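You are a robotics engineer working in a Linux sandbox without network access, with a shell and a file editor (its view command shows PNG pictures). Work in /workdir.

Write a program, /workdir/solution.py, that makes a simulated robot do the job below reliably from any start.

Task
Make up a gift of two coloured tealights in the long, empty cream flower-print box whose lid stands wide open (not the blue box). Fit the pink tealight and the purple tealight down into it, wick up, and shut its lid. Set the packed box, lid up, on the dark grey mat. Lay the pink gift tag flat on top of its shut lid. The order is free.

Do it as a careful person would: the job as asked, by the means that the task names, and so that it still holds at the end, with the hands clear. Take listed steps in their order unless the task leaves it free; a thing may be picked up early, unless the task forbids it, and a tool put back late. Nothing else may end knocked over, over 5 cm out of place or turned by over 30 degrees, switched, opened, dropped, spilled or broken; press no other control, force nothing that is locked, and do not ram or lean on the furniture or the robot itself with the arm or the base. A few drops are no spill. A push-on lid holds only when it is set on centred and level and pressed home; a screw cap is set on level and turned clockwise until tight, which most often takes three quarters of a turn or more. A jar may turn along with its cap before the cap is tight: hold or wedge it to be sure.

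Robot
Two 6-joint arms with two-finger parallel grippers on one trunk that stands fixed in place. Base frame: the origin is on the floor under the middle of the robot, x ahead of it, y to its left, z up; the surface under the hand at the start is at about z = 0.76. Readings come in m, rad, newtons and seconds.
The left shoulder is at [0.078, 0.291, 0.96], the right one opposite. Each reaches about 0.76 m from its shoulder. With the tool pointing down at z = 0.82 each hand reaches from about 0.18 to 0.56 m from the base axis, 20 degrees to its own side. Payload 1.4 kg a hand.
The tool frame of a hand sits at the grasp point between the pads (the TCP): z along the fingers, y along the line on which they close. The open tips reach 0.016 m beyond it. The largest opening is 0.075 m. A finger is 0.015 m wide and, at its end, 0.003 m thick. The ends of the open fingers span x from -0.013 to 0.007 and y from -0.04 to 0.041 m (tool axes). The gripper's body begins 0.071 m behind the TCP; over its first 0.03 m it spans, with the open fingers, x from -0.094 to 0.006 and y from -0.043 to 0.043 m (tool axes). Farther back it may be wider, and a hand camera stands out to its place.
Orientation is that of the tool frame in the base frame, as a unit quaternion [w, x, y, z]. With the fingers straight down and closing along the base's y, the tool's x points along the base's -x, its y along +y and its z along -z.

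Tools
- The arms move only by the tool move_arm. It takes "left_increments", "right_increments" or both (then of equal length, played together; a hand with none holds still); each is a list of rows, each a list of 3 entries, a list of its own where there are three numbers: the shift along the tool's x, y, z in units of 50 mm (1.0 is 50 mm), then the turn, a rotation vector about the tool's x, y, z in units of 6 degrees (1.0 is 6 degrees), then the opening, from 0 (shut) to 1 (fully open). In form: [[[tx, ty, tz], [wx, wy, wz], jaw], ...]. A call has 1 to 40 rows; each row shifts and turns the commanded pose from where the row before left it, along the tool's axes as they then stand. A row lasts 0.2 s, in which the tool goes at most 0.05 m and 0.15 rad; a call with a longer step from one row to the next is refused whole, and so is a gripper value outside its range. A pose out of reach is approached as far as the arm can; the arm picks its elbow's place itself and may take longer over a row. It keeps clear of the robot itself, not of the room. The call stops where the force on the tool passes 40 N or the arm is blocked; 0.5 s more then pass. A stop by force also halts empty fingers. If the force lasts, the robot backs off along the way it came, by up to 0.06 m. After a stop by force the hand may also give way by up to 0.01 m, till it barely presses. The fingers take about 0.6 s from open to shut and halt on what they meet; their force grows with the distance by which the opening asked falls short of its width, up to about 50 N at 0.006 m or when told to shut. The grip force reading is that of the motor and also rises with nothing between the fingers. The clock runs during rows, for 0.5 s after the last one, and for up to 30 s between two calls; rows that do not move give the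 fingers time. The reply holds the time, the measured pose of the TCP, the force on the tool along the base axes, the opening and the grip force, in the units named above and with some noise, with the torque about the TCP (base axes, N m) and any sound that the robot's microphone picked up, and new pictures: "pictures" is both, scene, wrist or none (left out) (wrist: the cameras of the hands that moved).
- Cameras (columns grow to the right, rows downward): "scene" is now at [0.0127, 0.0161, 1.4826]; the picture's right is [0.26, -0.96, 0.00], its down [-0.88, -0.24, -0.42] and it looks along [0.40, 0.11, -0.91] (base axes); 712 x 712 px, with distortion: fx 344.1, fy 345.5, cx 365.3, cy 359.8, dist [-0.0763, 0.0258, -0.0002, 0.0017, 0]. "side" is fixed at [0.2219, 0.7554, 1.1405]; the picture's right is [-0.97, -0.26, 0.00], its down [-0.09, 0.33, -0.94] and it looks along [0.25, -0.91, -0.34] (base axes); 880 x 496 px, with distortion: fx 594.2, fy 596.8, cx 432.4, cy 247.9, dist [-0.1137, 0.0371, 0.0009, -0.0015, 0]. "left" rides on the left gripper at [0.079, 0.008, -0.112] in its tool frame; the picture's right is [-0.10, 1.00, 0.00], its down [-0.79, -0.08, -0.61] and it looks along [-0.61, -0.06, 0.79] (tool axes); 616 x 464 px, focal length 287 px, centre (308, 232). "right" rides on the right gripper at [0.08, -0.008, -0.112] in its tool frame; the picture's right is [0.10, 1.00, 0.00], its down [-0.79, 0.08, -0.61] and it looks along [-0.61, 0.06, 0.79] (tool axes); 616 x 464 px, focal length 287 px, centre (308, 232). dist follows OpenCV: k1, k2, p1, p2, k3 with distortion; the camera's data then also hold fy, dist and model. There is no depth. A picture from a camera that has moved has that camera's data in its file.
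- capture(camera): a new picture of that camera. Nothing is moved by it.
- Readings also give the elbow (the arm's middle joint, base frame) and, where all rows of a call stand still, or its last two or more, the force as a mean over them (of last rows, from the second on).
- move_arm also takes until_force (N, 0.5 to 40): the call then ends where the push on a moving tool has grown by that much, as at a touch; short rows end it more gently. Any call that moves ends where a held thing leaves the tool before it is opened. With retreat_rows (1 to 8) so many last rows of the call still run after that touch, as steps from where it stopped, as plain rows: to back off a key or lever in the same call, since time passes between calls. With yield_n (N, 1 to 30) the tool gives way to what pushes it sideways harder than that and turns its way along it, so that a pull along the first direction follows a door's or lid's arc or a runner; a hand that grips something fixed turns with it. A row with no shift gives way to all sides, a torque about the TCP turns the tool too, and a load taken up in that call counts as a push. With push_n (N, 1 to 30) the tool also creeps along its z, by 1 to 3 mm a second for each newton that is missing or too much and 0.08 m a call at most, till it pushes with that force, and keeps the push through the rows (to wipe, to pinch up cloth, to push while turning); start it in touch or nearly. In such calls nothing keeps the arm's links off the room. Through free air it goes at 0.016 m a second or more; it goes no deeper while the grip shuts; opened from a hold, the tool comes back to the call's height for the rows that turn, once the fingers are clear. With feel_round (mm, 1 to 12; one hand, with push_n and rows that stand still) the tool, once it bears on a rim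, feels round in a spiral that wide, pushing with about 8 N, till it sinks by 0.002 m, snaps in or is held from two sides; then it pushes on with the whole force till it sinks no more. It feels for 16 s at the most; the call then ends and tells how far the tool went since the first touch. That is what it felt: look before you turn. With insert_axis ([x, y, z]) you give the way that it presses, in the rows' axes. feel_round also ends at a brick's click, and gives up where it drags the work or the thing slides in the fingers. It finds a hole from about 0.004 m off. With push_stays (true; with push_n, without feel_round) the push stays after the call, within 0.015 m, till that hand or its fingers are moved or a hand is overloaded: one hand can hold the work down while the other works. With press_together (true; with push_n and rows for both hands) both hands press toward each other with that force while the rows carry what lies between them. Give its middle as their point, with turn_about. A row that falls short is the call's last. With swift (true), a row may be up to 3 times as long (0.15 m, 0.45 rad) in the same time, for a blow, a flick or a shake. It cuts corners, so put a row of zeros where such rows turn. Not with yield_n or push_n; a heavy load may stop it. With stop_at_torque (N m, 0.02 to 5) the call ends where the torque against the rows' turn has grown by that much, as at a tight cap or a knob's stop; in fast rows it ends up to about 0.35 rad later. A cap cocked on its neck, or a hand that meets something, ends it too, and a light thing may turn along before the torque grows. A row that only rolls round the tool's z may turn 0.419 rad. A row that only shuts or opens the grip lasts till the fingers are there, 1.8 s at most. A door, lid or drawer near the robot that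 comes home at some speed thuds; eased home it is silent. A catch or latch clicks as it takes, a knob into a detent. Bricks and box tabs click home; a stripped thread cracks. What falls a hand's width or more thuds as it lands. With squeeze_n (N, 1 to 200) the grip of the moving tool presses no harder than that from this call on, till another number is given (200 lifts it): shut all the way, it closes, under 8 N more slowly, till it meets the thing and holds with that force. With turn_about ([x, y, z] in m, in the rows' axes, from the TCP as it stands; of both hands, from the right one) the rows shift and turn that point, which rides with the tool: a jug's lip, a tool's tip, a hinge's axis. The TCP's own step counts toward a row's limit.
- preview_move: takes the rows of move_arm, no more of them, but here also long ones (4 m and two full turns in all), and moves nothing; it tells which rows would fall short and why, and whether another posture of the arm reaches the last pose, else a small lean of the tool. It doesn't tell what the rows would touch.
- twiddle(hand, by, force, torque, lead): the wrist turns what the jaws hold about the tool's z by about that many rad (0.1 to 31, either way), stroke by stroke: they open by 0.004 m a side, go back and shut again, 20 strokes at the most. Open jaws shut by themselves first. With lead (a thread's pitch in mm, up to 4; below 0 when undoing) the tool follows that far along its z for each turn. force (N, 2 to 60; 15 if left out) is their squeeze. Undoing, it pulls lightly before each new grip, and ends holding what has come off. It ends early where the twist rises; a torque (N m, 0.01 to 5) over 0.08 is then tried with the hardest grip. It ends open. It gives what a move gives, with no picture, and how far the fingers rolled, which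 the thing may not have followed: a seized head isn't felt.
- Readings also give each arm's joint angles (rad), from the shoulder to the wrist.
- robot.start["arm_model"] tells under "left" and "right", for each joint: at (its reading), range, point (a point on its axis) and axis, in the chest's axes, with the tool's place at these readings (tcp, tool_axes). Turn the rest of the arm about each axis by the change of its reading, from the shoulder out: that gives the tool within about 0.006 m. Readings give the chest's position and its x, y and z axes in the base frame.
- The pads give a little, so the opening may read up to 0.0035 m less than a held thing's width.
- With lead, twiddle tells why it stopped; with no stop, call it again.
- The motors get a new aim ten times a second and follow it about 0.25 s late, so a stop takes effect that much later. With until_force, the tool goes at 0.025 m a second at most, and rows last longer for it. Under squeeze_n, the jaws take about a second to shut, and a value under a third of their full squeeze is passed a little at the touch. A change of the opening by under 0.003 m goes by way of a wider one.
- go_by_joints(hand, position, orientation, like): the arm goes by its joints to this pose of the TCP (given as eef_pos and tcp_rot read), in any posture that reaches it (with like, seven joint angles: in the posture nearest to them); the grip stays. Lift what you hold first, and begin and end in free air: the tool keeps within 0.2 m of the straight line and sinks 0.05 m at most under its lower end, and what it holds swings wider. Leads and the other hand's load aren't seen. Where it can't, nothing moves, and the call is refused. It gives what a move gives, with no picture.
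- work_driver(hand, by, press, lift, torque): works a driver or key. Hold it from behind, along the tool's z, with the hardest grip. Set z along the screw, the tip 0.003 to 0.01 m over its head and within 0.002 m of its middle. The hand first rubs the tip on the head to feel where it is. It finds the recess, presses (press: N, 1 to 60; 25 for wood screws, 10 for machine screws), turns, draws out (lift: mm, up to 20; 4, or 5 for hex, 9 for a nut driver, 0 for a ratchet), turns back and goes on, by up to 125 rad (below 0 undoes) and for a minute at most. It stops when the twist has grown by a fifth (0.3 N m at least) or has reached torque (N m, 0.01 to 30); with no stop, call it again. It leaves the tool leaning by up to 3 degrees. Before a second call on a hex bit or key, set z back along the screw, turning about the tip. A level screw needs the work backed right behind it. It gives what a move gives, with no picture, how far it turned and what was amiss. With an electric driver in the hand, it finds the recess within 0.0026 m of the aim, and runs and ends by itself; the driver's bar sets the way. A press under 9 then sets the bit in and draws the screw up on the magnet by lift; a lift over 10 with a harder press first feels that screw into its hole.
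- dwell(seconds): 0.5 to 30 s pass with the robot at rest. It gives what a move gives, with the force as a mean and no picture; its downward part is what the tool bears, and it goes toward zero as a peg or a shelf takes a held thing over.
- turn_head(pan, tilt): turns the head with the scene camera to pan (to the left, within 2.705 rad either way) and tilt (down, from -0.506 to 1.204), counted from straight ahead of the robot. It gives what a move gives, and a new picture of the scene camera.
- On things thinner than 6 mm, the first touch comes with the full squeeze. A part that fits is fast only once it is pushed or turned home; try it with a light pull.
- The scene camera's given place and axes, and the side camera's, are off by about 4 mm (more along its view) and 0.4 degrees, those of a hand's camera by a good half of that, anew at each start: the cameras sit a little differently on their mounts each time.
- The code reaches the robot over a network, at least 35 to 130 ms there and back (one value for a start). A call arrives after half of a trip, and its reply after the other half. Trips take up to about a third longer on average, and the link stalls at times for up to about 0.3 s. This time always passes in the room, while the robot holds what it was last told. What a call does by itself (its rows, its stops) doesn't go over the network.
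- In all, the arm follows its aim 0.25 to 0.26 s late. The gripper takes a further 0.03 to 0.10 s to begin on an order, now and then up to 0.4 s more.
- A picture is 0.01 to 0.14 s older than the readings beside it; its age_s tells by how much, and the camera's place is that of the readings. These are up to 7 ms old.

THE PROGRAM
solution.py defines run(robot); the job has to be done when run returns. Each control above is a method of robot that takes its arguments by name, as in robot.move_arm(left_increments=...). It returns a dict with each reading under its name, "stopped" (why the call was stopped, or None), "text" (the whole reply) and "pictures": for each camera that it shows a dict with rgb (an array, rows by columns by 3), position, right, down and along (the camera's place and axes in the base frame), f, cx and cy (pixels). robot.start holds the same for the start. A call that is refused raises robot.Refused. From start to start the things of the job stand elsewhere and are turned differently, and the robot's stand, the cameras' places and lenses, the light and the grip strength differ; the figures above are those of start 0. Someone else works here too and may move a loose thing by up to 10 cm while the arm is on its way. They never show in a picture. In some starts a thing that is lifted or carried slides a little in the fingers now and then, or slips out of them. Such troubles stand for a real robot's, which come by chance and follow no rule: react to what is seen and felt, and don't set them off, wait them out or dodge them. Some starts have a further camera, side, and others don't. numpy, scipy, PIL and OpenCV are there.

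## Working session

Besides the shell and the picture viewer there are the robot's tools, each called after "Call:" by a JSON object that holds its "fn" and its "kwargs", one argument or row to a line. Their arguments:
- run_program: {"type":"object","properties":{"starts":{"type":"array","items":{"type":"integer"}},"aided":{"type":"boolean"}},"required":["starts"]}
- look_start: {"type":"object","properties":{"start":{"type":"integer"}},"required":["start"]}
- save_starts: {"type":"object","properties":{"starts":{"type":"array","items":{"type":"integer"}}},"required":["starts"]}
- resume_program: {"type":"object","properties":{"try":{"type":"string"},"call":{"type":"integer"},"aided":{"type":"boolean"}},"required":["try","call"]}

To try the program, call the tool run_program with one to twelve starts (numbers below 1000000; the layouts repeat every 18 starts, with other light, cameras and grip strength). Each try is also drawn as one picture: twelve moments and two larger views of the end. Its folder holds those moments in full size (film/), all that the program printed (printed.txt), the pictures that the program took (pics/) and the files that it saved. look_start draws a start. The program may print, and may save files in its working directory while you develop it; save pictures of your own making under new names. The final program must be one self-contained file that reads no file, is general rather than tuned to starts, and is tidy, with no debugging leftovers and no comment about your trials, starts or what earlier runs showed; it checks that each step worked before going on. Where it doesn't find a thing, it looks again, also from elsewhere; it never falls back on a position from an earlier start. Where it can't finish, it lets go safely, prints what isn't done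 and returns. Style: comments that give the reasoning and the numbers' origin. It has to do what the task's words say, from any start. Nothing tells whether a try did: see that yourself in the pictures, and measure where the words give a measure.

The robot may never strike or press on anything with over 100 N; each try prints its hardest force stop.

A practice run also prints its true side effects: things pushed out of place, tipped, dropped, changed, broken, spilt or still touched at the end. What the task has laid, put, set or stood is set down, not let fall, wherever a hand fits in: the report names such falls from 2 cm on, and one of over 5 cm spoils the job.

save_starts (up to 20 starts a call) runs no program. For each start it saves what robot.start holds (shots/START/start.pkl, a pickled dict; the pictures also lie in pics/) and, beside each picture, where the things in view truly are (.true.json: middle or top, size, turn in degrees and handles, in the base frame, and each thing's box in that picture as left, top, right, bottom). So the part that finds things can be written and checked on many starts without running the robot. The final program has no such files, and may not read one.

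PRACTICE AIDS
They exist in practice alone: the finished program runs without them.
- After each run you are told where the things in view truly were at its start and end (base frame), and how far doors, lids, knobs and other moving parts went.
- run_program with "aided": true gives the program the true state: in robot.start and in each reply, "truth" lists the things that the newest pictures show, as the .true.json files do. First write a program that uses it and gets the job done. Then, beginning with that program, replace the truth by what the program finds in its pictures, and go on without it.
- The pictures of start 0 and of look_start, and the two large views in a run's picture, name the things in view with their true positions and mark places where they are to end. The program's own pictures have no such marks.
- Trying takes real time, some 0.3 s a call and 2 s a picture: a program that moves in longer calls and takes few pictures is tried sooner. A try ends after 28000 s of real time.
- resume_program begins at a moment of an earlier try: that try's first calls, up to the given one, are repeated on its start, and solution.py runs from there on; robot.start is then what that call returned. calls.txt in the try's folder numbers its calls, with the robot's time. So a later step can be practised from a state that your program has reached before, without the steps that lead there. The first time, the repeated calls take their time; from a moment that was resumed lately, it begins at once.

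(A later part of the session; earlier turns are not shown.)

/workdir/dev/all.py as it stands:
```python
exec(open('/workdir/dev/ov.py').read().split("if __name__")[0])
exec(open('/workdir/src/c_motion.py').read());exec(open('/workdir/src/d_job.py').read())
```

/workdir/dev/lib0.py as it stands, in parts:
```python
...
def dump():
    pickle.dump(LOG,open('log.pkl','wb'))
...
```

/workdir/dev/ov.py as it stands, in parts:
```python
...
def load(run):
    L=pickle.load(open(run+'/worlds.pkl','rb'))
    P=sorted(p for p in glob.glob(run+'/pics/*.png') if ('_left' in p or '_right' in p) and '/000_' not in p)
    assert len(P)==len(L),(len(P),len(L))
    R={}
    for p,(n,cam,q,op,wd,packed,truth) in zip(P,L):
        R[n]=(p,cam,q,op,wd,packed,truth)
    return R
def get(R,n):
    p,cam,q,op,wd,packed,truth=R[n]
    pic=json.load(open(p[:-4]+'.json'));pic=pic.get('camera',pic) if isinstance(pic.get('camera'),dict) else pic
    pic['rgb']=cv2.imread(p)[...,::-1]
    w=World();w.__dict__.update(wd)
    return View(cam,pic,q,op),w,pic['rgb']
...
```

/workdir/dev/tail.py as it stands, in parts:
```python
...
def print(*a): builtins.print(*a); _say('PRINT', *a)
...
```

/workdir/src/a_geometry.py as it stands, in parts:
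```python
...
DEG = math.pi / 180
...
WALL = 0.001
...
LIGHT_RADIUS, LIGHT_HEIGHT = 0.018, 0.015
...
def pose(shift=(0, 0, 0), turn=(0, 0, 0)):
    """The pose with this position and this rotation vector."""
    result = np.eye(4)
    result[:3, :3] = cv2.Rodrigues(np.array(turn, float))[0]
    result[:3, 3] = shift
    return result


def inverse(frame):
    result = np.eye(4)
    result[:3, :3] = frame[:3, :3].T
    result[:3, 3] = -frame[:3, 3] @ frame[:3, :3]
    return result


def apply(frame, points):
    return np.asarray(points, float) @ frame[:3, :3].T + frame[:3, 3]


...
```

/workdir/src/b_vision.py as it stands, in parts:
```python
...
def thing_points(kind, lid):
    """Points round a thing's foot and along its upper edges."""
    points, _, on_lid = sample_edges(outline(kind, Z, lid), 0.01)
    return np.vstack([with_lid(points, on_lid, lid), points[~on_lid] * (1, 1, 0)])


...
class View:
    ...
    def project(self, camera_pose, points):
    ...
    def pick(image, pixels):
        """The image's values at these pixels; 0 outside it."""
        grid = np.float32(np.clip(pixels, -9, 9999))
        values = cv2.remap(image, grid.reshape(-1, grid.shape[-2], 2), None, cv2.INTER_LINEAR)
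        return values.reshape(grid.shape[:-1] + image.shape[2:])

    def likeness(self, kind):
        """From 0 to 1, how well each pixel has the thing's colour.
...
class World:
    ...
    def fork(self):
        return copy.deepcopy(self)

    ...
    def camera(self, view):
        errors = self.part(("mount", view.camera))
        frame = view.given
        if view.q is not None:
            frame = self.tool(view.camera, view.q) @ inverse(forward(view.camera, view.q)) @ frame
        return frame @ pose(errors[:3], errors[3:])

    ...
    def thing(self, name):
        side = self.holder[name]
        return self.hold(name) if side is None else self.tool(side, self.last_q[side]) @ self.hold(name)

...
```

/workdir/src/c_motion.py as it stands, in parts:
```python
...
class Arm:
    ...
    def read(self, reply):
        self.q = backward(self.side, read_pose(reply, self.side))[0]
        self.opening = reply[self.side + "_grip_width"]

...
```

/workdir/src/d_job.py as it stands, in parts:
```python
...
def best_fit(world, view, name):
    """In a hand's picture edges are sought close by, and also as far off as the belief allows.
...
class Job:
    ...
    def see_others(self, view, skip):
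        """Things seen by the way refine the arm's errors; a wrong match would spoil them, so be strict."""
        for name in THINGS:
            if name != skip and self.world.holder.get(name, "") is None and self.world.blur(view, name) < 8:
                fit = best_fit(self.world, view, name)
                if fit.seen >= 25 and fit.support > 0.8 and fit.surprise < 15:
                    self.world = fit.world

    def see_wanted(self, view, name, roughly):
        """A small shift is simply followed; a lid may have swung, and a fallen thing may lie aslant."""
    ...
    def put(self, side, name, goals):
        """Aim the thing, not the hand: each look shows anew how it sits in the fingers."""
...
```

Call:
{"fn": "run_program", "kwargs": {
  "starts": [521,522,524,526,528,531,532,534],
  "aided": true
}}

```text
start 521: the program ran to its end; ended at 333 s after 100 calls; force stops 0; side effects: none; picture: runs/066_start521/film.png
truly, at the start (base frame, m): tealight middle [0.497, -0.159, 0.772], turned -180.0 degrees; flowered gift box top [0.535, -0.045, 0.766], turned 99.0 degrees; tealight middle [0.582, 0.187, 0.767], turned -4.0 degrees; flowered gift box lid middle [0.505, -0.05, 0.805], turned to 120.2 degrees (shut 0.0, open 135.0); flowered gift box middle [0.535, -0.045, 0.774], turned 99.0 degrees; piercing mat top [0.327, -0.085, 0.769], turned -18.0 degrees; chipboard tag middle [0.356, -0.209, 0.761], turned 38.0 degrees; piercing mat middle [0.327, -0.085, 0.764], turned -14.0 degrees; bone folder middle [0.579, -0.207, 0.768], turned -148.0 degrees; ball stylus middle [0.609, -0.232, 0.77], turned -164.0 degrees; grid pad middle [0.62, -0.098, 0.762], turned -90.0 degrees; paper piercer middle [0.632, -0.066, 0.77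], turned -64.0 degrees; tape runner middle [0.685, -0.278, 0.773], turned 6.0 degrees; finished gift middle [0.696, -0.142, 0.782], turned -132.0 degrees; peach paper sheet middle [0.545, -0.5, 0.76], its own corners [[0.467, -0.398, 0.761], [0.475, -0.608, 0.76], [0.622, -0.602, 0.76], [0.615, -0.393, 0.76]], 100% lying open; ribbon middle [0.6, 0.037, 0.771], its own corners [[0.57, 0.052, 0.776], [0.57, 0.052, 0.767], [0.581, 0.007, 0.767], [0.58, 0.007, 0.776]], 13% lying open
truly, at the end (base frame, m): tealight middle [0.352, -0.066, 0.786], turned 108.0 degrees; flowered gift box top [0.336, -0.095, 0.77], turned -123.0 degrees; tealight middle [0.582, 0.187, 0.767], turned -4.0 degrees; flowered gift box lid middle [0.365, -0.114, 0.805], turned to 135.0 degrees (shut 0.0, open 135.0); flowered gift box middle [0.336, -0.095, 0.778], turned -123.0 degrees; piercing mat top [0.327, -0.085, 0.769], turned -18.0 degrees; chipboard tag middle [0.356, -0.209, 0.761], turned 38.0 degrees; piercing mat middle [0.327, -0.085, 0.764], turned -14.0 degrees; bone folder middle [0.579, -0.207, 0.768], turned -148.0 degrees; grid pad middle [0.62, -0.098, 0.762], turned -90.0 degrees; ribbon middle [0.6, 0.037, 0.771], its own corners [[0.57, 0.052, 0.776], [0.57, 0.052, 0.767], [0.581, 0.007, 0.767], [0.58, 0.007, 0.776]], 13% lying open; peach ribbon spool middle [0.602, 0.037, 0.771], turned -90.0 degrees; paper piercer middle [0.632, -0.066, 0.77], turned -64.0 degrees; ball stylus middle [0.609, -0.232, 0.77], turned -164.0 degrees; finished gift middle [0.696, -0.142, 0.782], turned -132.0 degrees; tape runner middle [0.685, -0.278, 0.773], turned 6.0 degrees
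truly, parts that move: flowered gift box lid turns from 0 (shut) to 135 (open) degrees: 120.2 at the start, 120.2 to 135 on the way, 135 at the end

start 522: the program ran to its end; ended at 500 s after 158 calls; force stops 0; side effects: none; picture: runs/066_start522/film.png
truly, at the start (base frame, m): tealight middle [0.5, -0.063, 0.772], turned -110.0 degrees; flowered gift box top [0.485, 0.055, 0.766], turned 99.0 degrees; tealight middle [0.516, 0.274, 0.767], turned -159.0 degrees; flowered gift box lid middle [0.455, 0.05, 0.805], turned to 120.2 degrees (shut 0.0, open 135.0); flowered gift box middle [0.485, 0.055, 0.774], turned 99.0 degrees; piercing mat top [0.312, 0.18, 0.769], turned 148.0 degrees; chipboard tag middle [0.333, -0.18, 0.761], turned 6.0 degrees; piercing mat middle [0.312, 0.18, 0.764], turned 152.0 degrees; peach paper sheet middle [0.495, -0.4, 0.76], its own corners [[0.417, -0.298, 0.761], [0.425, -0.508, 0.76], [0.573, -0.502, 0.76], [0.565, -0.292, 0.76]], 100% lying open; powdered tag middle [0.455, -0.625, 0.761], turned -85.0 degrees; ribbon middle [0.55, 0.137, 0.771], its own corners [[0.52, 0.152, 0.776], [0.52, 0.152, 0.767], [0.531, 0.107, 0.767], [0.53, 0.107, 0.776]], 13% lying open; peach ribbon spool middle [0.552, 0.137, 0.771], turned -90.0 degrees; chipboard tag middle [0.465, 0.4, 0.761], turned -82.0 degrees; rubber stamp middle [0.63, -0.44, 0.773], turned -80.0 degrees; glue stick middle [0.64, -0.53, 0.808], turned -90.0 degrees; paper piercer middle [0.582, 0.034, 0.77], turned -64.0 degrees
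truly, at the end (base frame, m): tealight middle [0.355, 0.177, 0.784], turned -52.0 degrees; flowered gift box top [0.319, 0.176, 0.77], turned 1.0 degrees; tealight middle [0.516, 0.274, 0.767], turned -159.0 degrees; flowered gift box lid middle [0.318, 0.211, 0.805], turned to 135.0 degrees (shut 0.0, open 135.0); flowered gift box middle [0.319, 0.176, 0.778], turned 1.0 degrees; piercing mat top [0.313, 0.18, 0.769], turned 148.0 degrees; chipboard tag middle [0.333, -0.18, 0.761], turned 6.0 degrees; piercing mat middle [0.313, 0.18, 0.764], turned 152.0 degrees; ribbon middle [0.55, 0.137, 0.771], its own corners [[0.52, 0.152, 0.776], [0.52, 0.152, 0.767], [0.531, 0.107, 0.767], [0.53, 0.107, 0.776]], 13% lying open; peach ribbon spool middle [0.552, 0.137, 0.771], turned -90.0 degrees; chipboard tag middle [0.465, 0.4, 0.761], turned -82.0 degrees; grid pad middle [0.57, 0.002, 0.762], turned -90.0 degrees; paper piercer middle [0.582, 0.034, 0.77], turned -64.0 degrees; chipboard tag middle [0.54, 0.41, 0.761], turned -96.0 degrees; bead pot lid middle [0.66, 0.258, 0.784], turned -90.0 degrees; bead pot middle [0.663, 0.258, 0.773], turned -90.0 degrees
truly, parts that move: flowered gift box lid turns from 0 (shut) to 135 (open) degrees: 120.2 at the start, 120.2 to 135 on the way, 135 at the end; green gift box lid turns from 0 (shut) to 135 (open) degrees: -0 at the start, -0 to -0 on the way, -0 at the end
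Looking afresh: the box is not where it was
Looking afresh: the box is not where it was
Looking afresh: the box is not where it was

start 524: the program ran to its end; ended at 481 s after 134 calls; force stops 0; side effects: none; picture: runs/066_start524/film.png
truly, at the start (base frame, m): tealight middle [0.531, -0.074, 0.772], turned 103.0 degrees; flowered gift box top [0.535, 0.055, 0.766], turned 99.0 degrees; tealight middle [0.477, 0.305, 0.767], turned 62.0 degrees; flowered gift box lid middle [0.505, 0.05, 0.805], turned to 120.2 degrees (shut 0.0, open 135.0); flowered gift box middle [0.535, 0.055, 0.774], turned 99.0 degrees; piercing mat top [0.269, 0.147, 0.769], turned 17.0 degrees; chipboard tag middle [0.258, -0.053, 0.761], turned -119.0 degrees; piercing mat middle [0.269, 0.147, 0.764], turned 21.0 degrees; peach paper sheet middle [0.545, -0.4, 0.76], its own corners [[0.467, -0.298, 0.761], [0.475, -0.508, 0.76], [0.623, -0.502, 0.76], [0.615, -0.293, 0.76]], 100% lying open; chipboard tag middle [0.515, 0.4, 0.761], turned -82.0 degrees; ribbon middle [0.6, 0.137, 0.771], its own corners [[0.57, 0.152, 0.776], [0.57, 0.152, 0.767], [0.581, 0.107, 0.767], [0.58, 0.107, 0.776]], 13% lying open; peach ribbon spool middle [0.602, 0.137, 0.771], turned -90.0 degrees; powdered tag middle [0.505, -0.625, 0.761], turned -85.0 degrees; chipboard tag middle [0.59, 0.41, 0.761], turned -96.0 degrees; paper piercer middle [0.632, 0.034, 0.77], turned -64.0 degrees; grid pad middle [0.62, 0.002, 0.762], turned -90.0 degrees
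truly, at the end (base frame, m): tealight middle [0.288, 0.127, 0.787], turned 125.0 degrees; flowered gift box top [0.267, 0.144, 0.77], turned -45.0 degrees; tealight middle [0.477, 0.305, 0.767], turned 62.0 degrees; flowered gift box lid middle [0.289, 0.165, 0.809], turned to 120.3 degrees (shut 0.0, open 135.0); flowered gift box middle [0.267, 0.144, 0.778], turned -45.0 degrees; piercing mat top [0.269, 0.147, 0.769], turned 17.0 degrees; chipboard tag middle [0.258, -0.053, 0.761], turned -119.0 degrees; piercing mat middle [0.269, 0.147, 0.764], turned 21.0 degrees; ribbon middle [0.6, 0.137, 0.771], its own corners [[0.57, 0.152, 0.776], [0.57, 0.152, 0.767], [0.581, 0.107, 0.767], [0.58, 0.107, 0.776]], 13% lying open; peach ribbon spool middle [0.602, 0.137, 0.771], turned -90.0 degrees; chipboard tag middle [0.515, 0.4, 0.761], turned -82.0 degrees; grid pad middle [0.62, 0.002, 0.762], turned -90.0 degrees; paper piercer middle [0.632, 0.034, 0.77], turned -64.0 degrees; bone folder middle [0.579, -0.107, 0.768], turned -148.0 degrees; chipboard tag middle [0.59, 0.41, 0.761], turned -96.0 degrees; ball stylus middle [0.609, -0.132, 0.77], turned -164.0 degrees
truly, parts that move: flowered gift box lid turns from 0 (shut) to 135 (open) degrees: 120.2 at the start, 120.1 to 120.5 on the way, 120.3 at the end; green gift box lid turns from 0 (shut) to 135 (open) degrees: -0 at the start, -0 to -0 on the way, -0 at the end; top small drawer cabinet drawer slides from 0 (shut) to 315 (open) mm: 0 at the start, 0 to 0 on the way, 0 at the end
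Looking afresh: the left arm stopped: it fell short
Looking afresh: the left arm stopped: it fell short
Looking afresh: the left arm stopped: it fell short

start 526: the program ran to its end; ended at 342 s after 101 calls; force stops 0; side effects: none; picture: runs/066_start526/film.png
truly, at the start (base frame, m): tealight middle [0.469, -0.071, 0.772], turned -54.0 degrees; tealight middle [0.549, 0.249, 0.767], turned -168.0 degrees; flowered gift box lid middle [0.455, 0.05, 0.805], turned to 120.2 degrees (shut 0.0, open 135.0); flowered gift box middle [0.485, 0.055, 0.774], turned 99.0 degrees; piercing mat top [0.31, 0.044, 0.769], turned 77.0 degrees; chipboard tag middle [0.246, -0.11, 0.761], turned 150.0 degrees; piercing mat middle [0.31, 0.044, 0.764], turned 80.0 degrees; bone folder middle [0.529, -0.106, 0.768], turned -148.0 degrees; ball stylus middle [0.559, -0.132, 0.77], turned -164.0 degrees; grid pad middle [0.57, 0.002, 0.762], turned -90.0 degrees; ribbon middle [0.55, 0.137, 0.771], its own corners [[0.52, 0.152, 0.776], [0.52, 0.152, 0.767], [0.531, 0.107, 0.767], [0.53, 0.107, 0.776]], 13% lying open; peach ribbon spool middle [0.552, 0.137, 0.771], turned -90.0 degrees; paper piercer middle [0.582, 0.034, 0.77], turned -64.0 degrees; tape runner middle [0.635, -0.178, 0.773], turned 6.0 degrees; chipboard tag middle [0.465, 0.4, 0.761], turned -82.0 degrees; peach paper sheet middle [0.495, -0.4, 0.76], its own corners [[0.417, -0.298, 0.761], [0.425, -0.508, 0.76], [0.573, -0.502, 0.76], [0.565, -0.292, 0.76]], 100% lying open
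truly, at the end (base frame, m): tealight middle [0.333, 0.03, 0.789], turned -35.0 degrees; flowered gift box top [0.31, 0.044, 0.77], turned -30.0 degrees; tealight middle [0.549, 0.249, 0.767], turned -168.0 degrees; flowered gift box lid middle [0.325, 0.071, 0.808], turned to 123.8 degrees (shut 0.0, open 135.0); flowered gift box middle [0.31, 0.044, 0.778], turned -30.0 degrees; piercing mat top [0.31, 0.044, 0.769], turned 77.0 degrees; chipboard tag middle [0.246, -0.11, 0.761], turned 150.0 degrees; piercing mat middle [0.31, 0.044, 0.764], turned 81.0 degrees; ribbon middle [0.55, 0.137, 0.771], its own corners [[0.52, 0.152, 0.776], [0.52, 0.152, 0.767], [0.531, 0.107, 0.767], [0.53, 0.107, 0.776]], 13% lying open; peach ribbon spool middle [0.552, 0.137, 0.771], turned -90.0 degrees; bone folder middle [0.529, -0.106, 0.768], turned -148.0 degrees; grid pad middle [0.57, 0.002, 0.762], turned -90.0 degrees; paper piercer middle [0.582, 0.034, 0.77], turned -64.0 degrees; ball stylus middle [0.559, -0.132, 0.77], turned -164.0 degrees; finished gift middle [0.646, -0.042, 0.782], turned -132.0 degrees; tape runner middle [0.635, -0.178, 0.773], turned 6.0 degrees
truly, parts that move: flowered gift box lid turns from 0 (shut) to 135 (open) degrees: 120.2 at the start, 120.2 to 123.8 on the way, 123.8 at the end
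Looking afresh: no hand can bring the pink to its place
Looking afresh: no hand can bring the pink to its place
Looking afresh: no hand can bring the pink to its place

start 528: the program ran to its end; ended at 337 s after 98 calls; force stops 0; side effects: none; picture: runs/066_start528/film.png
truly, at the start (base frame, m): tealight middle [0.536, -0.114, 0.772], turned 169.0 degrees; flowered gift box top [0.535, 0.005, 0.766], turned 99.0 degrees; tealight middle [0.485, 0.218, 0.767], turned 173.0 degrees; flowered gift box lid middle [0.505, 0.0, 0.805], turned to 120.2 degrees (shut 0.0, open 135.0); flowered gift box middle [0.535, 0.005, 0.774], turned 99.0 degrees; piercing mat top [0.29, 0.095, 0.769], turned -166.0 degrees; chipboard tag middle [0.308, -0.238, 0.761], turned 10.0 degrees; piercing mat middle [0.29, 0.095, 0.764], turned -162.0 degrees; chipboard tag middle [0.515, 0.35, 0.761], turned -82.0 degrees; ribbon middle [0.6, 0.087, 0.771], its own corners [[0.57, 0.102, 0.776], [0.57, 0.102, 0.767], [0.581, 0.057, 0.767], [0.58, 0.057, 0.776]], 13% lying open; peach ribbon spool middle [0.602, 0.087, 0.771], turned -90.0 degrees; peach paper sheet middle [0.545, -0.45, 0.76], its own corners [[0.467, -0.348, 0.761], [0.475, -0.558, 0.76], [0.623, -0.552, 0.76], [0.615, -0.343, 0.76]], 100% lying open; chipboard tag middle [0.59, 0.36, 0.761], turned -96.0 degrees; bead pot lid middle [0.71, 0.207, 0.784], turned -90.0 degrees; paper piercer middle [0.632, -0.016, 0.77], turned -64.0 degrees; grid pad middle [0.62, -0.048, 0.762], turned -90.0 degrees
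truly, at the end (base frame, m): tealight middle [0.266, 0.111, 0.786], turned 176.0 degrees; flowered gift box top [0.291, 0.093, 0.77], turned -46.0 degrees; tealight middle [0.485, 0.218, 0.767], turned 173.0 degrees; flowered gift box lid middle [0.313, 0.114, 0.808], turned to 122.9 degrees (shut 0.0, open 135.0); flowered gift box middle [0.291, 0.093, 0.778], turned -46.0 degrees; piercing mat top [0.29, 0.095, 0.769], turned -166.0 degrees; chipboard tag middle [0.308, -0.238, 0.761], turned 10.0 degrees; piercing mat middle [0.29, 0.095, 0.764], turned -162.0 degrees; ribbon middle [0.6, 0.087, 0.771], its own corners [[0.57, 0.102, 0.776], [0.57, 0.102, 0.767], [0.581, 0.057, 0.767], [0.58, 0.057, 0.776]], 13% lying open; peach ribbon spool middle [0.602, 0.087, 0.771], turned -90.0 degrees; chipboard tag middle [0.515, 0.35, 0.761], turned -82.0 degrees; grid pad middle [0.62, -0.048, 0.762], turned -90.0 degrees; paper piercer middle [0.632, -0.016, 0.77], turned -64.0 degrees; bone folder middle [0.579, -0.157, 0.768], turned -148.0 degrees; chipboard tag middle [0.59, 0.36, 0.761], turned -96.0 degrees; ball stylus middle [0.609, -0.182, 0.77], turned -164.0 degrees
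truly, parts that move: flowered gift box lid turns from 0 (shut) to 135 (open) degrees: 120.2 at the start, 120.2 to 122.9 on the way, 122.9 at the end; green gift box lid turns from 0 (shut) to 135 (open) degrees: -0 at the start, -0 to -0 on the way, -0 at the end

start 531: the program ran to its end; ended at 234 s after 87 calls; force stops 0; side effects: none; picture: runs/066_start531/film.png
truly, at the start (base frame, m): tealight middle [0.551, -0.133, 0.772], turned -30.0 degrees; flowered gift box top [0.558, -0.012, 0.766], turned 90.0 degrees; tealight middle [0.496, 0.157, 0.767], turned 58.0 degrees; flowered gift box lid middle [0.528, -0.012, 0.805], turned to 120.9 degrees (shut 0.0, open 135.0); flowered gift box middle [0.558, -0.012, 0.774], turned 90.0 degrees; piercing mat top [0.383, -0.039, 0.769], turned -90.0 degrees; chipboard tag middle [0.422, -0.205, 0.761], turned 17.0 degrees; piercing mat middle [0.383, -0.039, 0.764], turned -86.0 degrees; peach paper sheet middle [0.595, -0.45, 0.76], its own corners [[0.517, -0.348, 0.761], [0.525, -0.558, 0.76], [0.673, -0.552, 0.76], [0.665, -0.343, 0.76]], 100% lying open; powdered tag middle [0.555, -0.675, 0.761], turned -85.0 degrees
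truly, at the end (base frame, m): tealight middle [0.413, -0.021, 0.777], turned -119.0 degrees; flowered gift box top [0.383, -0.039, 0.77], turned -150.0 degrees; tealight middle [0.35, -0.058, 0.786], turned 26.0 degrees; flowered gift box lid middle [0.401, -0.068, 0.806], turned to 134.4 degrees (shut 0.0, open 135.0); flowered gift box middle [0.383, -0.039, 0.778], turned -150.0 degrees; piercing mat top [0.383, -0.039, 0.769], turned -90.0 degrees; chipboard tag middle [0.422, -0.205, 0.761], turned 17.0 degrees; piercing mat middle [0.383, -0.039, 0.764], turned -86.0 degrees; bone folder middle [0.629, -0.157, 0.768], turned -148.0 degrees; grid pad middle [0.67, -0.048, 0.762], turned -90.0 degrees; ribbon middle [0.65, 0.087, 0.771], its own corners [[0.62, 0.102, 0.776], [0.62, 0.102, 0.767], [0.631, 0.057, 0.767], [0.63, 0.057, 0.776]], 13% lying open; peach ribbon spool middle [0.652, 0.087, 0.771], turned -90.0 degrees; paper piercer middle [0.682, -0.016, 0.77], turned -64.0 degrees; ball stylus middle [0.659, -0.182, 0.77], turned -164.0 degrees; finished gift middle [0.746, -0.092, 0.782], turned -132.0 degrees; tape runner middle [0.735, -0.228, 0.773], turned 6.0 degrees
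truly, parts that move: flowered gift box lid turns from 0 (shut) to 135 (open) degrees: 120.9 at the start, 120.9 to 135 on the way, 134.4 at the end

start 532: the program ran to its end; ended at 240 s after 88 calls; force stops 0; side effects: none; picture: runs/066_start532/film.png
truly, at the start (base frame, m): tealight middle [0.505, -0.08, 0.772], turned -81.0 degrees; flowered gift box top [0.535, 0.055, 0.766], turned 99.0 degrees; tealight middle [0.628, 0.331, 0.767], turned 129.0 degrees; flowered gift box lid middle [0.505, 0.05, 0.805], turned to 120.2 degrees (shut 0.0, open 135.0); flowered gift box middle [0.535, 0.055, 0.774], turned 99.0 degrees; piercing mat top [0.312, 0.04, 0.769], turned 88.0 degrees; chipboard tag middle [0.413, -0.183, 0.761], turned -10.0 degrees; piercing mat middle [0.312, 0.04, 0.764], turned 92.0 degrees; peach paper sheet middle [0.545, -0.4, 0.76], its own corners [[0.467, -0.298, 0.761], [0.475, -0.508, 0.76], [0.623, -0.502, 0.76], [0.615, -0.293, 0.76]], 100% lying open; ribbon middle [0.6, 0.137, 0.771], its own corners [[0.57, 0.152, 0.776], [0.57, 0.152, 0.767], [0.581, 0.107, 0.767], [0.58, 0.107, 0.776]], 13% lying open; peach ribbon spool middle [0.602, 0.137, 0.771], turned -90.0 degrees; chipboard tag middle [0.515, 0.4, 0.761], turned -82.0 degrees; grid pad middle [0.62, 0.002, 0.762], turned -90.0 degrees; paper piercer middle [0.632, 0.034, 0.77], turned -64.0 degrees; bone folder middle [0.579, -0.107, 0.768], turned -148.0 degrees; chipboard tag middle [0.59, 0.41, 0.761], turned -96.0 degrees
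truly, at the end (base frame, m): tealight middle [0.291, 0.06, 0.777], turned -68.0 degrees; flowered gift box top [0.313, 0.038, 0.77], turned -46.0 degrees; tealight middle [0.337, 0.013, 0.784], turned 167.0 degrees; flowered gift box lid middle [0.335, 0.06, 0.808], turned to 122.4 degrees (shut 0.0, open 135.0); flowered gift box middle [0.313, 0.038, 0.778], turned -46.0 degrees; piercing mat top [0.312, 0.04, 0.769], turned 88.0 degrees; chipboard tag middle [0.413, -0.183, 0.761], turned -10.0 degrees; piercing mat middle [0.312, 0.04, 0.764], turned 92.0 degrees; bone folder middle [0.579, -0.107, 0.768], turned -148.0 degrees; ribbon middle [0.6, 0.137, 0.771], its own corners [[0.57, 0.152, 0.776], [0.57, 0.152, 0.767], [0.581, 0.107, 0.767], [0.58, 0.107, 0.776]], 13% lying open; peach ribbon spool middle [0.602, 0.137, 0.771], turned -90.0 degrees; grid pad middle [0.62, 0.002, 0.762], turned -90.0 degrees; paper piercer middle [0.632, 0.034, 0.77], turned -64.0 degrees; ball stylus middle [0.609, -0.132, 0.77], turned -164.0 degrees; finished gift middle [0.696, -0.042, 0.782], turned -132.0 degrees; powdered tag middle [0.505, -0.625, 0.761], turned -85.0 degrees
truly, parts that move: flowered gift box lid turns from 0 (shut) to 135 (open) degrees: 120.2 at the start, 120.2 to 122.4 on the way, 122.4 at the end; punch lever turns from 0 (shut) to 20 (open) degrees: -0 at the start, -0 to -0 on the way, -0 at the end

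start 534: the program ran to its end; ended at 338 s after 105 calls; force stops 0; side effects: none; picture: runs/066_start534/film.png
truly, at the start (base frame, m): tealight middle [0.511, -0.118, 0.772], turned -130.0 degrees; flowered gift box top [0.535, 0.005, 0.766], turned 99.0 degrees; tealight middle [0.616, 0.258, 0.767], turned 136.0 degrees; flowered gift box lid middle [0.505, 0.0, 0.805], turned to 120.2 degrees (shut 0.0, open 135.0); flowered gift box middle [0.535, 0.005, 0.774], turned 99.0 degrees; piercing mat top [0.342, 0.154, 0.769], turned 154.0 degrees; chipboard tag middle [0.312, -0.112, 0.761], turned -147.0 degrees; piercing mat middle [0.342, 0.154, 0.764], turned 158.0 degrees; peach paper sheet middle [0.545, -0.45, 0.76], its own corners [[0.467, -0.348, 0.761], [0.475, -0.558, 0.76], [0.623, -0.552, 0.76], [0.615, -0.343, 0.76]], 100% lying open; chipboard tag middle [0.515, 0.35, 0.761], turned -82.0 degrees; powdered tag middle [0.505, -0.675, 0.761], turned -85.0 degrees; ribbon middle [0.6, 0.087, 0.771], its own corners [[0.57, 0.102, 0.776], [0.57, 0.102, 0.767], [0.581, 0.057, 0.767], [0.58, 0.057, 0.776]], 13% lying open; peach ribbon spool middle [0.602, 0.087, 0.771], turned -90.0 degrees; chipboard tag middle [0.59, 0.36, 0.761], turned -96.0 degrees
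truly, at the end (base frame, m): tealight middle [0.312, 0.178, 0.786], turned -100.0 degrees; flowered gift box top [0.342, 0.167, 0.77], turned -27.0 degrees; tealight middle [0.616, 0.258, 0.767], turned 136.0 degrees; flowered gift box lid middle [0.356, 0.195, 0.808], turned to 121.5 degrees (shut 0.0, open 135.0); flowered gift box middle [0.342, 0.167, 0.778], turned -27.0 degrees; piercing mat top [0.342, 0.154, 0.769], turned 154.0 degrees; chipboard tag middle [0.312, -0.112, 0.761], turned -147.0 degrees; piercing mat middle [0.342, 0.154, 0.764], turned 158.0 degrees; chipboard tag middle [0.515, 0.35, 0.761], turned -82.0 degrees; ribbon middle [0.6, 0.087, 0.771], its own corners [[0.57, 0.102, 0.776], [0.57, 0.102, 0.767], [0.581, 0.057, 0.767], [0.58, 0.057, 0.776]], 13% lying open; peach ribbon spool middle [0.602, 0.087, 0.771], turned -90.0 degrees; chipboard tag middle [0.59, 0.36, 0.761], turned -96.0 degrees; paper piercer middle [0.632, -0.016, 0.77], turned -64.0 degrees; grid pad middle [0.62, -0.048, 0.762], turned -90.0 degrees; bead pot lid middle [0.71, 0.207, 0.784], turned -90.0 degrees; bead pot middle [0.713, 0.207, 0.773], turned -90.0 degrees
truly, parts that move: flowered gift box lid turns from 0 (shut) to 135 (open) degrees: 120.2 at the start, 120.2 to 122.1 on the way, 121.5 at the end; green gift box lid turns from 0 (shut) to 135 (open) degrees: -0 at the start, -0 to -0 on the way, -0 at the end
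Looking afresh: the box is not where it was
```

```bash
cd /workdir && cat dev/off.py; cat > dev/i1.py <<'E'
# gather inspect views: (run, call, truth of the tealights in the box's frame)
exec(open('/workdir/dev/all.py').read())
import re
np.set_printoptions(precision=1,suppress=True,linewidth=200)
D=[]
for f in sorted(glob.glob('runs/*/out.txt')):
    run=f[:-8]
    if int(f[5:8])<44 or not os.path.exists(run+'/worlds.pkl'): continue
    try: R=load(run)
    except Exception as e: continue
    for m in re.finditer(r"== inspect (\[.*\]) call (\d+)",open(f).read()):
        names=eval(m.group(1)); n=min([k for k in R if k>int(m.group(2))],default=None)
        if n is None or n>int(m.group(2))+6: continue
        if 'box' in R[n][4]['anchor'] and not any(k in R[n][4]['anchor'] for k in names): D.append((run,n,names,R[n]))
print(len(D)); pickle.dump(D,open('dev/ins.pkl','wb'))
for run,n,names,r in D:
    if r[6] and run[5:8] in('065','066'): print(run,n,names,[(t['centre'],t.get('tilt')) for t in r[6] if t['name']=='tealight' and t['centre'][2]>0.775])
E
python3 dev/i1.py
```

```text
import pickle,sys,glob,json,time
exec(open('/workdir/src/a_geometry.py').read());exec(open('/workdir/src/b_vision.py').read())
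np.set_printoptions(precision=1,suppress=True,linewidth=200)
sys.path.insert(0,'/workdir/dev');from layouts import LAY
def truths(T):
    R={}
    for t in T:
        if 'centre' not in t or 'foot_top_z' not in t: continue
        n={'piercing mat':'mat','flowered gift box':'box'}.get(t['name'])
        if t['name']=='tealight': n='pink' if t['foot_top_z'][0]>0.763 else 'purple'
        if t['name']=='chipboard tag' and t['centre'][1]<0.15: n='tag'
        if n: R[n]=pose((*t['centre'][:2],t['foot_top_z'][0]),Z*(t['yaw']+(180 if n=='box' else 0))*DEG)
    return R
def view_of(o,c):
    return View(c,o['pictures'][c]) if c=='scene' else View(c,o['pictures'][c],backward(c,read_pose(o,c))[0],o[c+'_grip_width'])
277
runs/065_start503 67 ['pink'] [([0.346, -0.064, 0.788], 35)]
runs/065_start503 71 ['pink'] [([0.346, -0.064, 0.788], 35)]
runs/065_start503 86 ['pink'] [([0.36, -0.047, 0.777], 0)]
runs/065_start503 110 ['purple', 'pink'] [([0.36, -0.047, 0.777], 0), ([0.312, -0.096, 0.777], 0)]
runs/065_start504 66 ['pink'] [([0.339, 0.184, 0.777], 0)]
runs/065_start504 90 ['purple', 'pink'] [([0.338, 0.188, 0.777], 0), ([0.272, 0.19, 0.777], 0)]
runs/065_start506 65 ['pink'] [([0.291, 0.12, 0.777], 0)]
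runs/065_start506 86 ['purple', 'pink'] [([0.29, 0.12, 0.777], 0), ([0.238, 0.17, 0.777], 0)]
runs/065_start510 65 ['pink'] [([0.264, 0.116, 0.777], 0)]
runs/065_start510 89 ['purple', 'pink'] [([0.263, 0.115, 0.777], 0), ([0.308, 0.067, 0.777], 0)]
runs/065_start513 66 ['pink'] [([0.41, -0.02, 0.777], 0)]
runs/065_start513 88 ['purple', 'pink'] [([0.41, -0.024, 0.777], 0), ([0.356, -0.06, 0.777], 0)]
runs/065_start516 67 ['pink'] [([0.313, 0.166, 0.777], 0)]
runs/065_start516 96 ['purple', 'pink'] [([0.315, 0.169, 0.777], 0), ([0.376, 0.14, 0.777], 0)]
runs/066_start521 63 ['pink'] [([0.352, -0.066, 0.786], 33)]
runs/066_start521 67 ['pink'] [([0.352, -0.066, 0.786], 33)]
runs/066_start521 71 ['pink'] [([0.352, -0.066, 0.786], 33)]
runs/066_start521 75 ['pink'] [([0.352, -0.066, 0.786], 33)]
runs/066_start521 79 ['pink'] [([0.352, -0.066, 0.786], 33)]
runs/066_start521 83 ['pink'] [([0.352, -0.066, 0.786], 33)]
runs/066_start521 87 ['pink'] [([0.352, -0.066, 0.786], 33)]
runs/066_start521 91 ['pink'] [([0.352, -0.066, 0.786], 33)]
runs/066_start521 95 ['pink'] [([0.352, -0.066, 0.786], 33)]
runs/066_start521 100 ['pink'] [([0.352, -0.066, 0.786], 33)]
runs/066_start522 66 ['pink'] [([0.353, 0.175, 0.784], 25)]
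runs/066_start522 70 ['pink'] [([0.353, 0.175, 0.784], 25)]
runs/066_start522 92 ['pink'] [([0.356, 0.174, 0.783], 23)]
runs/066_start522 113 ['pink'] [([0.356, 0.177, 0.784], 24)]
runs/066_start522 158 ['pink'] [([0.355, 0.177, 0.784], 24)]
runs/066_start524 65 ['pink'] [([0.288, 0.127, 0.787], 43)]
runs/066_start524 69 ['pink'] [([0.288, 0.127, 0.787], 43)]
runs/066_start524 84 ['pink'] [([0.288, 0.127, 0.787], 43)]
runs/066_start524 95 ['pink'] [([0.288, 0.127, 0.787], 43)]
runs/066_start524 134 ['pink'] [([0.288, 0.127, 0.787], 43)]
runs/066_start526 63 ['pink'] [([0.333, 0.03, 0.789], 26)]
runs/066_start526 67 ['pink'] [([0.333, 0.03, 0.789], 26)]
runs/066_start526 71 ['pink'] [([0.333, 0.03, 0.789], 26)]
runs/066_start526 75 ['pink'] [([0.333, 0.03, 0.789], 26)]
runs/066_start526 101 ['pink'] [([0.333, 0.03, 0.789], 26)]
runs/066_start528 66 ['pink'] [([0.266, 0.111, 0.786], 37)]
runs/066_start528 70 ['pink'] [([0.266, 0.111, 0.786], 37)]
runs/066_start528 74 ['pink'] [([0.266, 0.111, 0.786], 37)]
runs/066_start528 78 ['pink'] [([0.266, 0.111, 0.786], 37)]
runs/066_start528 82 ['pink'] [([0.266, 0.111, 0.786], 37)]
runs/066_start528 86 ['pink'] [([0.266, 0.111, 0.786], 37)]
runs/066_start528 90 ['pink'] [([0.266, 0.111, 0.786], 37)]
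runs/066_start528 94 ['pink'] [([0.266, 0.111, 0.786], 37)]
runs/066_start528 98 ['pink'] [([0.266, 0.111, 0.786], 37)]
runs/066_start531 65 ['pink'] [([0.413, -0.021, 0.777], 0)]
runs/066_start531 87 ['purple', 'pink'] [([0.413, -0.021, 0.777], 0), ([0.35, -0.058, 0.786], 33)]
runs/066_start532 65 ['pink'] [([0.291, 0.06, 0.777], 0)]
runs/066_start532 88 ['purple', 'pink'] [([0.291, 0.06, 0.777], 0), ([0.337, 0.013, 0.784], 25)]
runs/066_start534 64 ['pink'] [([0.314, 0.166, 0.788], 35)]
runs/066_start534 68 ['pink'] [([0.314, 0.166, 0.788], 35)]
runs/066_start534 92 ['pink'] [([0.312, 0.178, 0.786], 36)]
runs/066_start534 97 ['pink'] [([0.312, 0.178, 0.786], 36)]
runs/066_start534 105 ['pink'] [([0.312, 0.178, 0.786], 36)]
```

```bash
cd /workdir && cat > dev/i2.py <<'E'
exec(open('/workdir/dev/all.py').read())
D={(r[5:],n):x for r,n,names,x in pickle.load(open('dev/ins.pkl','rb'))}
L=[('065_start503',67),('066_start521',63),('066_start521',67),('066_start522',66),('066_start522',92),('066_start524',65),('066_start526',63),('066_start528',66),('066_start531',87),('066_start532',88),('066_start534',64),('066_start534',92)]
ims=[]
for k in L:
    view,w,rgb=get({0:D[k]},0)
    c=np.int32(view.project(w.camera(view),w.thing('box')[:3,3]+Z*0.01))
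    im=cv2.getRectSubPix(np.ascontiguousarray(rgb[...,::-1]),(300,190),(float(c[0]),float(c[1])+10)); im=cv2.resize(im,None,fx=1.5,fy=1.5,interpolation=cv2.INTER_CUBIC)
    cv2.putText(im,str(k),(3,14),0,0.5,(0,255,255),1); ims.append(im)
cv2.imwrite('v/m.png',np.vstack([np.hstack(ims[i:i+3]) for i in range(0,12,3)]))
E
python3 dev/i2.py; python3 -c "
import pickle
D=pickle.load(open('/workdir/dev/ins.pkl','rb'))
print([t for t in D[-1][3][6] if t['name']=='tealight'])"
```

```text
[{'name': 'tealight', 'centre': [0.312, 0.178, 0.786], 'size': [0.036, 0.036, 0.015], 'yaw': -100.0, 'tilt': 36, 'foot_top_z': [0.767, 0.805]}, {'name': 'tealight', 'centre': [0.616, 0.258, 0.767], 'size': [0.036, 0.036, 0.015], 'yaw': 136.0, 'tilt': 0, 'foot_top_z': [0.76, 0.775]}]
```

View /workdir/v/m.png

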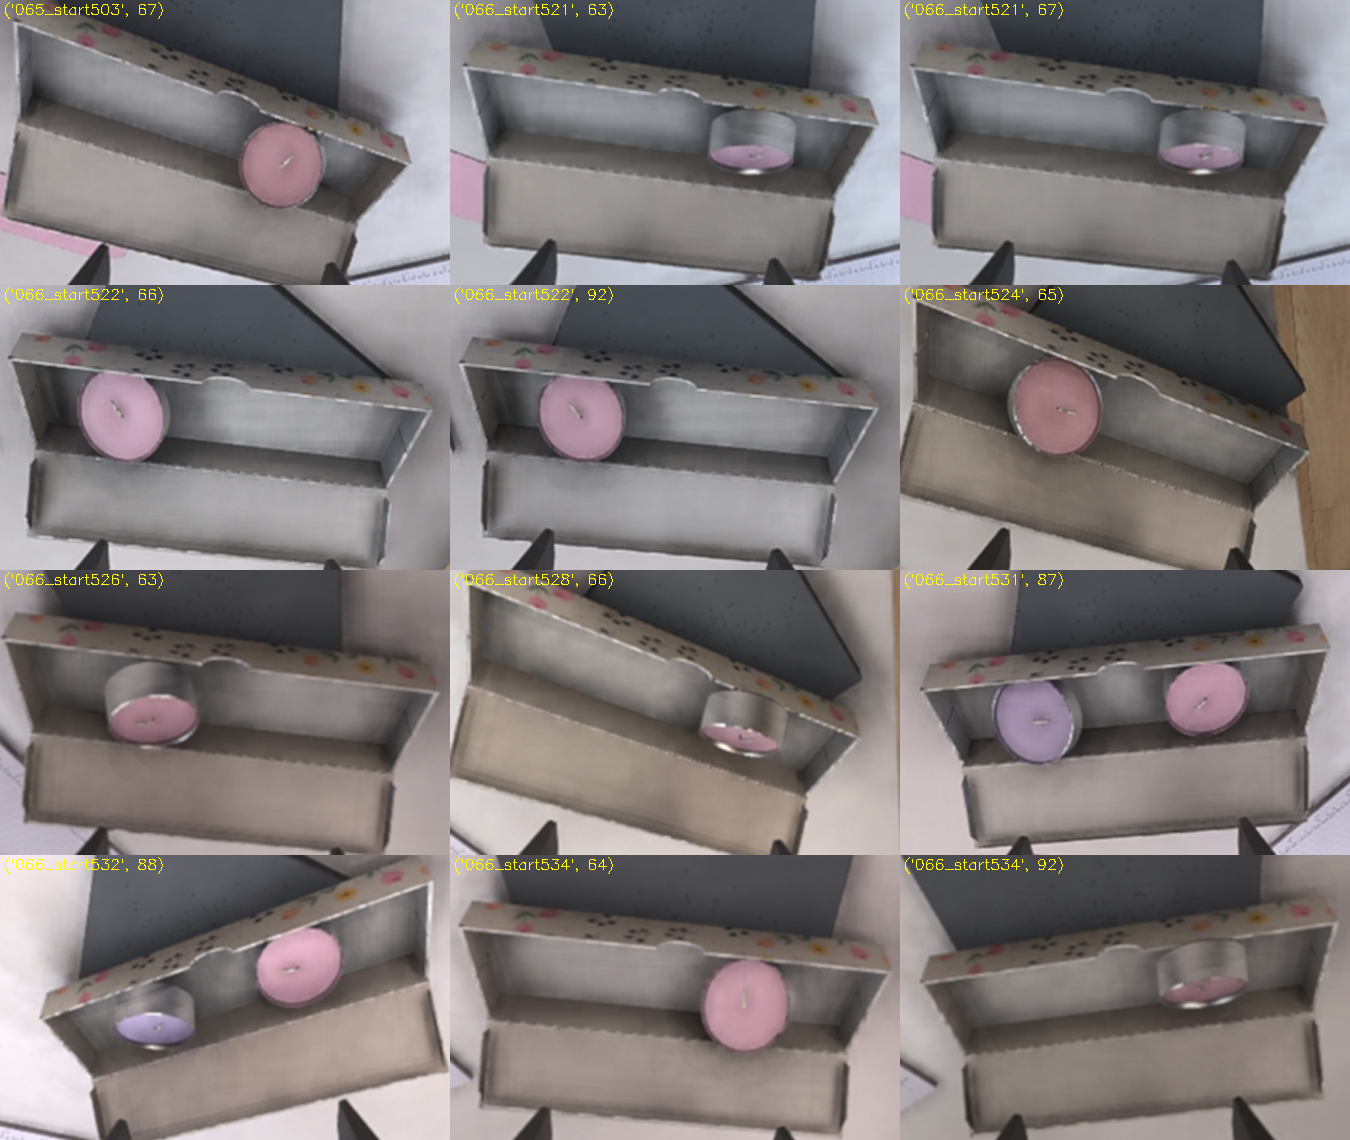

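```bash
cd /workdir && cat > dev/i3.py <<'E'
exec(open('/workdir/dev/all.py').read())
import multiprocessing as mp
D=pickle.load(open('dev/ins.pkl','rb'))
def in_box(world, view, name):
    box, like = world.thing("box"), view.likeness(name)
    ring = thing_points(name, 0)[:32] * (0.8, 0.8, 1)
    alongs = np.arange(-0.062, 0.063, 0.002)
    for tilt in (0, 32*DEG, -32*DEG):
        middle = WALL + LIGHT_RADIUS * math.sin(abs(tilt)) + LIGHT_HEIGHT / 2 * math.cos(tilt)
        places = [box @ pose((x, 0, middle), X * tilt) @ pose(-Z * LIGHT_HEIGHT / 2) for x in alongs]
        wax = view.pick(like, view.project(world.camera(view), np.array([apply(p, ring) for p in places]))).mean(axis=1)
        k=int(np.median(np.flatnonzero(wax >= 0.9 * wax.max())))
        w = world.fork()
        w.put(name, places[k], (0.004, 0.003, 0.003, 0.15, 0.1, 0, 0) if tilt else (0.004, 0.001, 0.001, 0.02, 0.02, 0, 0))
        yield tilt, wax.max(), best_fit(w, view, name)
def job(d):
    run,n,names,x=d
    view,w,rgb=get({0:x},0)
    J=Job.__new__(Job); J.world=w
    J.see_others(view,skip='box')
    if not J.see_wanted(view,'box',False): return []
    w=J.world; out=[]
    for name in names:
        r=[(t,m,f.support,f.seen,f.surprise,inverse(f.world.thing('box'))@f.world.thing(name),f.world.thing(name)) for t,m,f in in_box(w,view,name)]
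        tt=None
        if x[6]:
            c=[t for t in x[6] if t['name']=='tealight']
            best=max(r,key=lambda a:a[1])[6]
            if c: tt=min(c,key=lambda t:np.linalg.norm(np.array(t['centre'][:2])-best[:2,3])).get('tilt')
        out.append((run[5:],n,name,tt,r))
    return out
with mp.Pool(8) as p: R=sum(p.map(job,D),[])
pickle.dump(R,open('dev/ins_r.pkl','wb'))
def show(e):
    print(e[0],e[1],e[2],'truth',e[3],' | '.join(f"w{m:.2f} {s:.2f}/{n} s{u:.0f} t{math.degrees(math.atan2(-L[1,2],L[2,2])):.0f}" for t,m,s,n,u,L,_ in e[4]))
print(len(R))
seen=set()
for e in R:
    if e[3]:
        if (e[0],e[3]) not in seen: show(e)
        seen.add((e[0],e[3]))
print('--- flat or unknown, worst')
F=[e for e in R if not e[3]]
for e in sorted(F,key=lambda e:e[4][0][2]-0.01*e[4][0][4]-max(a[2]-0.01*a[4] for a in e[4][1:]))[:14]: show(e)
print('---')
for e in sorted(F,key=lambda e:e[4][0][2])[:8]: show(e)
print('---')
for e in sorted(F,key=lambda e:-e[4][0][4])[:5]: show(e)
E
nproc; time python3 dev/i3.py
```

```text
2
348
061_start407 88 pink truth 49 w0.10 0.00/0 s0 t-0 | w0.12 0.00/0 s0 t32 | w0.00 0.00/0 s0 t-32
061_start408 121 purple truth 31 w1.00 0.75/28 s15 t-1 | w1.00 0.62/32 s18 t-3 | w1.00 1.00/26 s1 t-35
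061_start408 202 purple truth 90 w0.00 0.25/28 s6 t-0 | w0.00 0.50/32 s6 t53 | w0.00 0.23/26 s7 t-49
061_start409 59 pink truth 32 w0.39 0.36/28 s5 t0 | w0.66 1.00/32 s1 t35 | w0.20 0.27/26 s12 t-40
061_start410 245 pink truth 90 w0.00 0.14/28 s2 t-0 | w0.00 0.38/32 s2 t34 | w0.00 0.15/26 s0 t-32
061_start411 60 pink truth 31 w1.00 0.68/28 s9 t-1 | w1.00 0.59/32 s17 t-2 | w1.00 0.96/26 s0 t-33
061_start411 81 pink truth 34 w0.26 0.29/28 s6 t0 | w0.50 1.00/32 s2 t38 | w0.16 0.35/26 s1 t-33
061_start412 129 purple truth 50 w0.57 0.64/28 s18 t1 | w1.00 1.00/30 s15 t11 | w0.51 1.00/26 s17 t-49
065_start503 67 pink truth 35 w1.00 0.61/28 s17 t-0 | w0.99 0.69/32 s20 t-2 | w1.00 1.00/26 s3 t-39
066_start521 63 pink truth 33 w0.31 0.11/28 s2 t-0 | w0.59 1.00/32 s1 t35 | w0.18 0.31/26 s0 t-34
066_start522 66 pink truth 25 w1.00 0.71/28 s10 t-1 | w1.00 0.62/32 s9 t7 | w1.00 0.92/26 s0 t-30
066_start522 92 pink truth 23 w1.00 0.79/28 s11 t-1 | w1.00 0.62/32 s5 t16 | w1.00 0.96/26 s1 t-28
066_start522 113 pink truth 24 w1.00 0.68/28 s11 t-1 | w1.00 0.62/32 s10 t7 | w1.00 1.00/26 s1 t-29
066_start524 65 pink truth 43 w1.00 0.61/28 s4 t-0 | w0.97 0.41/32 s1 t34 | w1.00 1.00/26 s8 t-43
066_start526 63 pink truth 26 w0.47 0.36/28 s5 t-0 | w1.00 0.97/32 s11 t25 | w0.47 0.38/26 s5 t-37
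066_start528 66 pink truth 37 w0.22 0.39/28 s29 t-1 | w0.43 0.97/32 s4 t40 | w0.16 0.31/26 s12 t-48
066_start531 87 purple truth 33 w1.00 0.71/28 s16 t-0 | w0.99 0.47/32 s9 t27 | w1.00 1.00/26 s5 t-38
066_start532 88 purple truth 25 w0.48 0.46/28 s5 t-0 | w0.70 1.00/32 s3 t25 | w0.24 0.38/26 s4 t-37
066_start534 64 pink truth 35 w1.00 0.68/28 s19 t-0 | w1.00 0.72/32 s22 t-5 | w1.00 1.00/26 s2 t-37
066_start534 92 pink truth 36 w0.20 0.25/28 s14 t-0 | w0.44 1.00/32 s2 t39 | w0.13 0.31/26 s1 t-33
--- flat or unknown, worst
061_start408 141 purple truth 0 w0.08 0.21/28 s23 t-0 | w0.00 0.47/32 s5 t50 | w0.15 0.23/26 s9 t-49
052_start360 86 pink truth 0 w1.00 0.82/28 s1 t-0 | w1.00 0.97/30 s12 t2 | w1.00 1.00/26 s5 t-21
049_start324 85 pink truth 0 w1.00 1.00/28 s2 t-1 | w0.98 0.97/30 s15 t-1 | w1.00 1.00/26 s1 t-31
062_start419 142 pink truth 0 w1.00 0.96/28 s1 t0 | w0.98 1.00/30 s11 t4 | w1.00 1.00/26 s5 t-42
066_start531 87 pink truth 0 w1.00 0.86/28 s1 t-0 | w0.92 0.69/32 s4 t30 | w0.75 0.85/26 s1 t-28
059_start320 66 pink truth 0 w1.00 0.89/28 s0 t-0 | w1.00 0.66/32 s3 t19 | w0.87 0.96/26 s9 t-11
049_start327 84 purple truth 0 w1.00 1.00/28 s1 t-1 | w0.95 1.00/30 s16 t-1 | w1.00 1.00/26 s3 t-22
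049_start325 84 pink truth 0 w1.00 0.86/28 s1 t-0 | w0.99 0.62/32 s4 t25 | w0.80 1.00/26 s18 t-4
052_start1008 86 pink truth 0 w1.00 0.96/28 s1 t-0 | w1.00 0.97/30 s14 t-0 | w1.00 1.00/26 s7 t-38
056_start432 88 pink truth 0 w1.00 1.00/28 s2 t-1 | w1.00 0.97/30 s13 t1 | w1.00 1.00/26 s5 t-18
049_start322 86 purple truth 0 w1.00 1.00/28 s1 t-1 | w0.99 1.00/30 s16 t-2 | w1.00 1.00/26 s4 t-36
056_start396 83 pink truth 0 w1.00 1.00/28 s2 t-1 | w1.00 1.00/30 s18 t-4 | w1.00 1.00/26 s5 t-21
046_start309 87 pink truth 0 w1.00 0.96/28 s0 t-0 | w0.98 1.00/30 s12 t3 | w1.00 1.00/26 s8 t-40
046_start304 90 purple truth 0 w1.00 1.00/28 s2 t-1 | w0.99 1.00/30 s16 t-2 | w1.00 1.00/26 s6 t-25
---
061_start408 141 purple truth 0 w0.08 0.21/28 s23 t-0 | w0.00 0.47/32 s5 t50 | w0.15 0.23/26 s9 t-49
052_start360 86 pink truth 0 w1.00 0.82/28 s1 t-0 | w1.00 0.97/30 s12 t2 | w1.00 1.00/26 s5 t-21
046_start304 70 pink truth 0 w1.00 0.86/28 s1 t-0 | w0.84 0.72/32 s6 t26 | w0.82 0.96/26 s21 t0
049_start325 84 pink truth 0 w1.00 0.86/28 s1 t-0 | w0.99 0.62/32 s4 t25 | w0.80 1.00/26 s18 t-4
066_start531 87 pink truth 0 w1.00 0.86/28 s1 t-0 | w0.92 0.69/32 s4 t30 | w0.75 0.85/26 s1 t-28
048_start320 62 pink truth 0 w1.00 0.89/28 s2 t0 | w0.83 0.81/32 s10 t7 | w0.75 0.96/26 s15 t-7
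050_start338 82 purple truth 0 w1.00 0.89/28 s0 t-1 | w0.87 0.62/32 s5 t24 | w0.76 0.81/26 s9 t-13
050_start343 88 purple truth 0 w1.00 0.89/28 s0 t0 | w0.95 0.66/32 s7 t26 | w0.76 0.96/26 s21 t-0
---
061_start408 141 purple truth 0 w0.08 0.21/28 s23 t-0 | w0.00 0.47/32 s5 t50 | w0.15 0.23/26 s9 t-49
065_start503 110 pink truth 0 w1.00 0.96/28 s6 t2 | w0.75 0.62/32 s3 t31 | w0.71 0.69/26 s0 t-36
048_start320 85 pink truth 0 w1.00 0.93/28 s4 t-1 | w0.79 0.62/32 s5 t17 | w0.73 0.96/26 s15 t-7
065_start503 86 pink truth 0 w1.00 1.00/28 s4 t1 | w0.72 0.62/32 s8 t27 | w0.71 0.85/26 s21 t-3
050_start333 83 pink truth 0 w1.00 1.00/28 s4 t-2 | w0.92 0.62/32 s4 t19 | w0.74 1.00/26 s13 t-8
real	2m30.724s
user	4m52.887s
sys	0m1.957s
```

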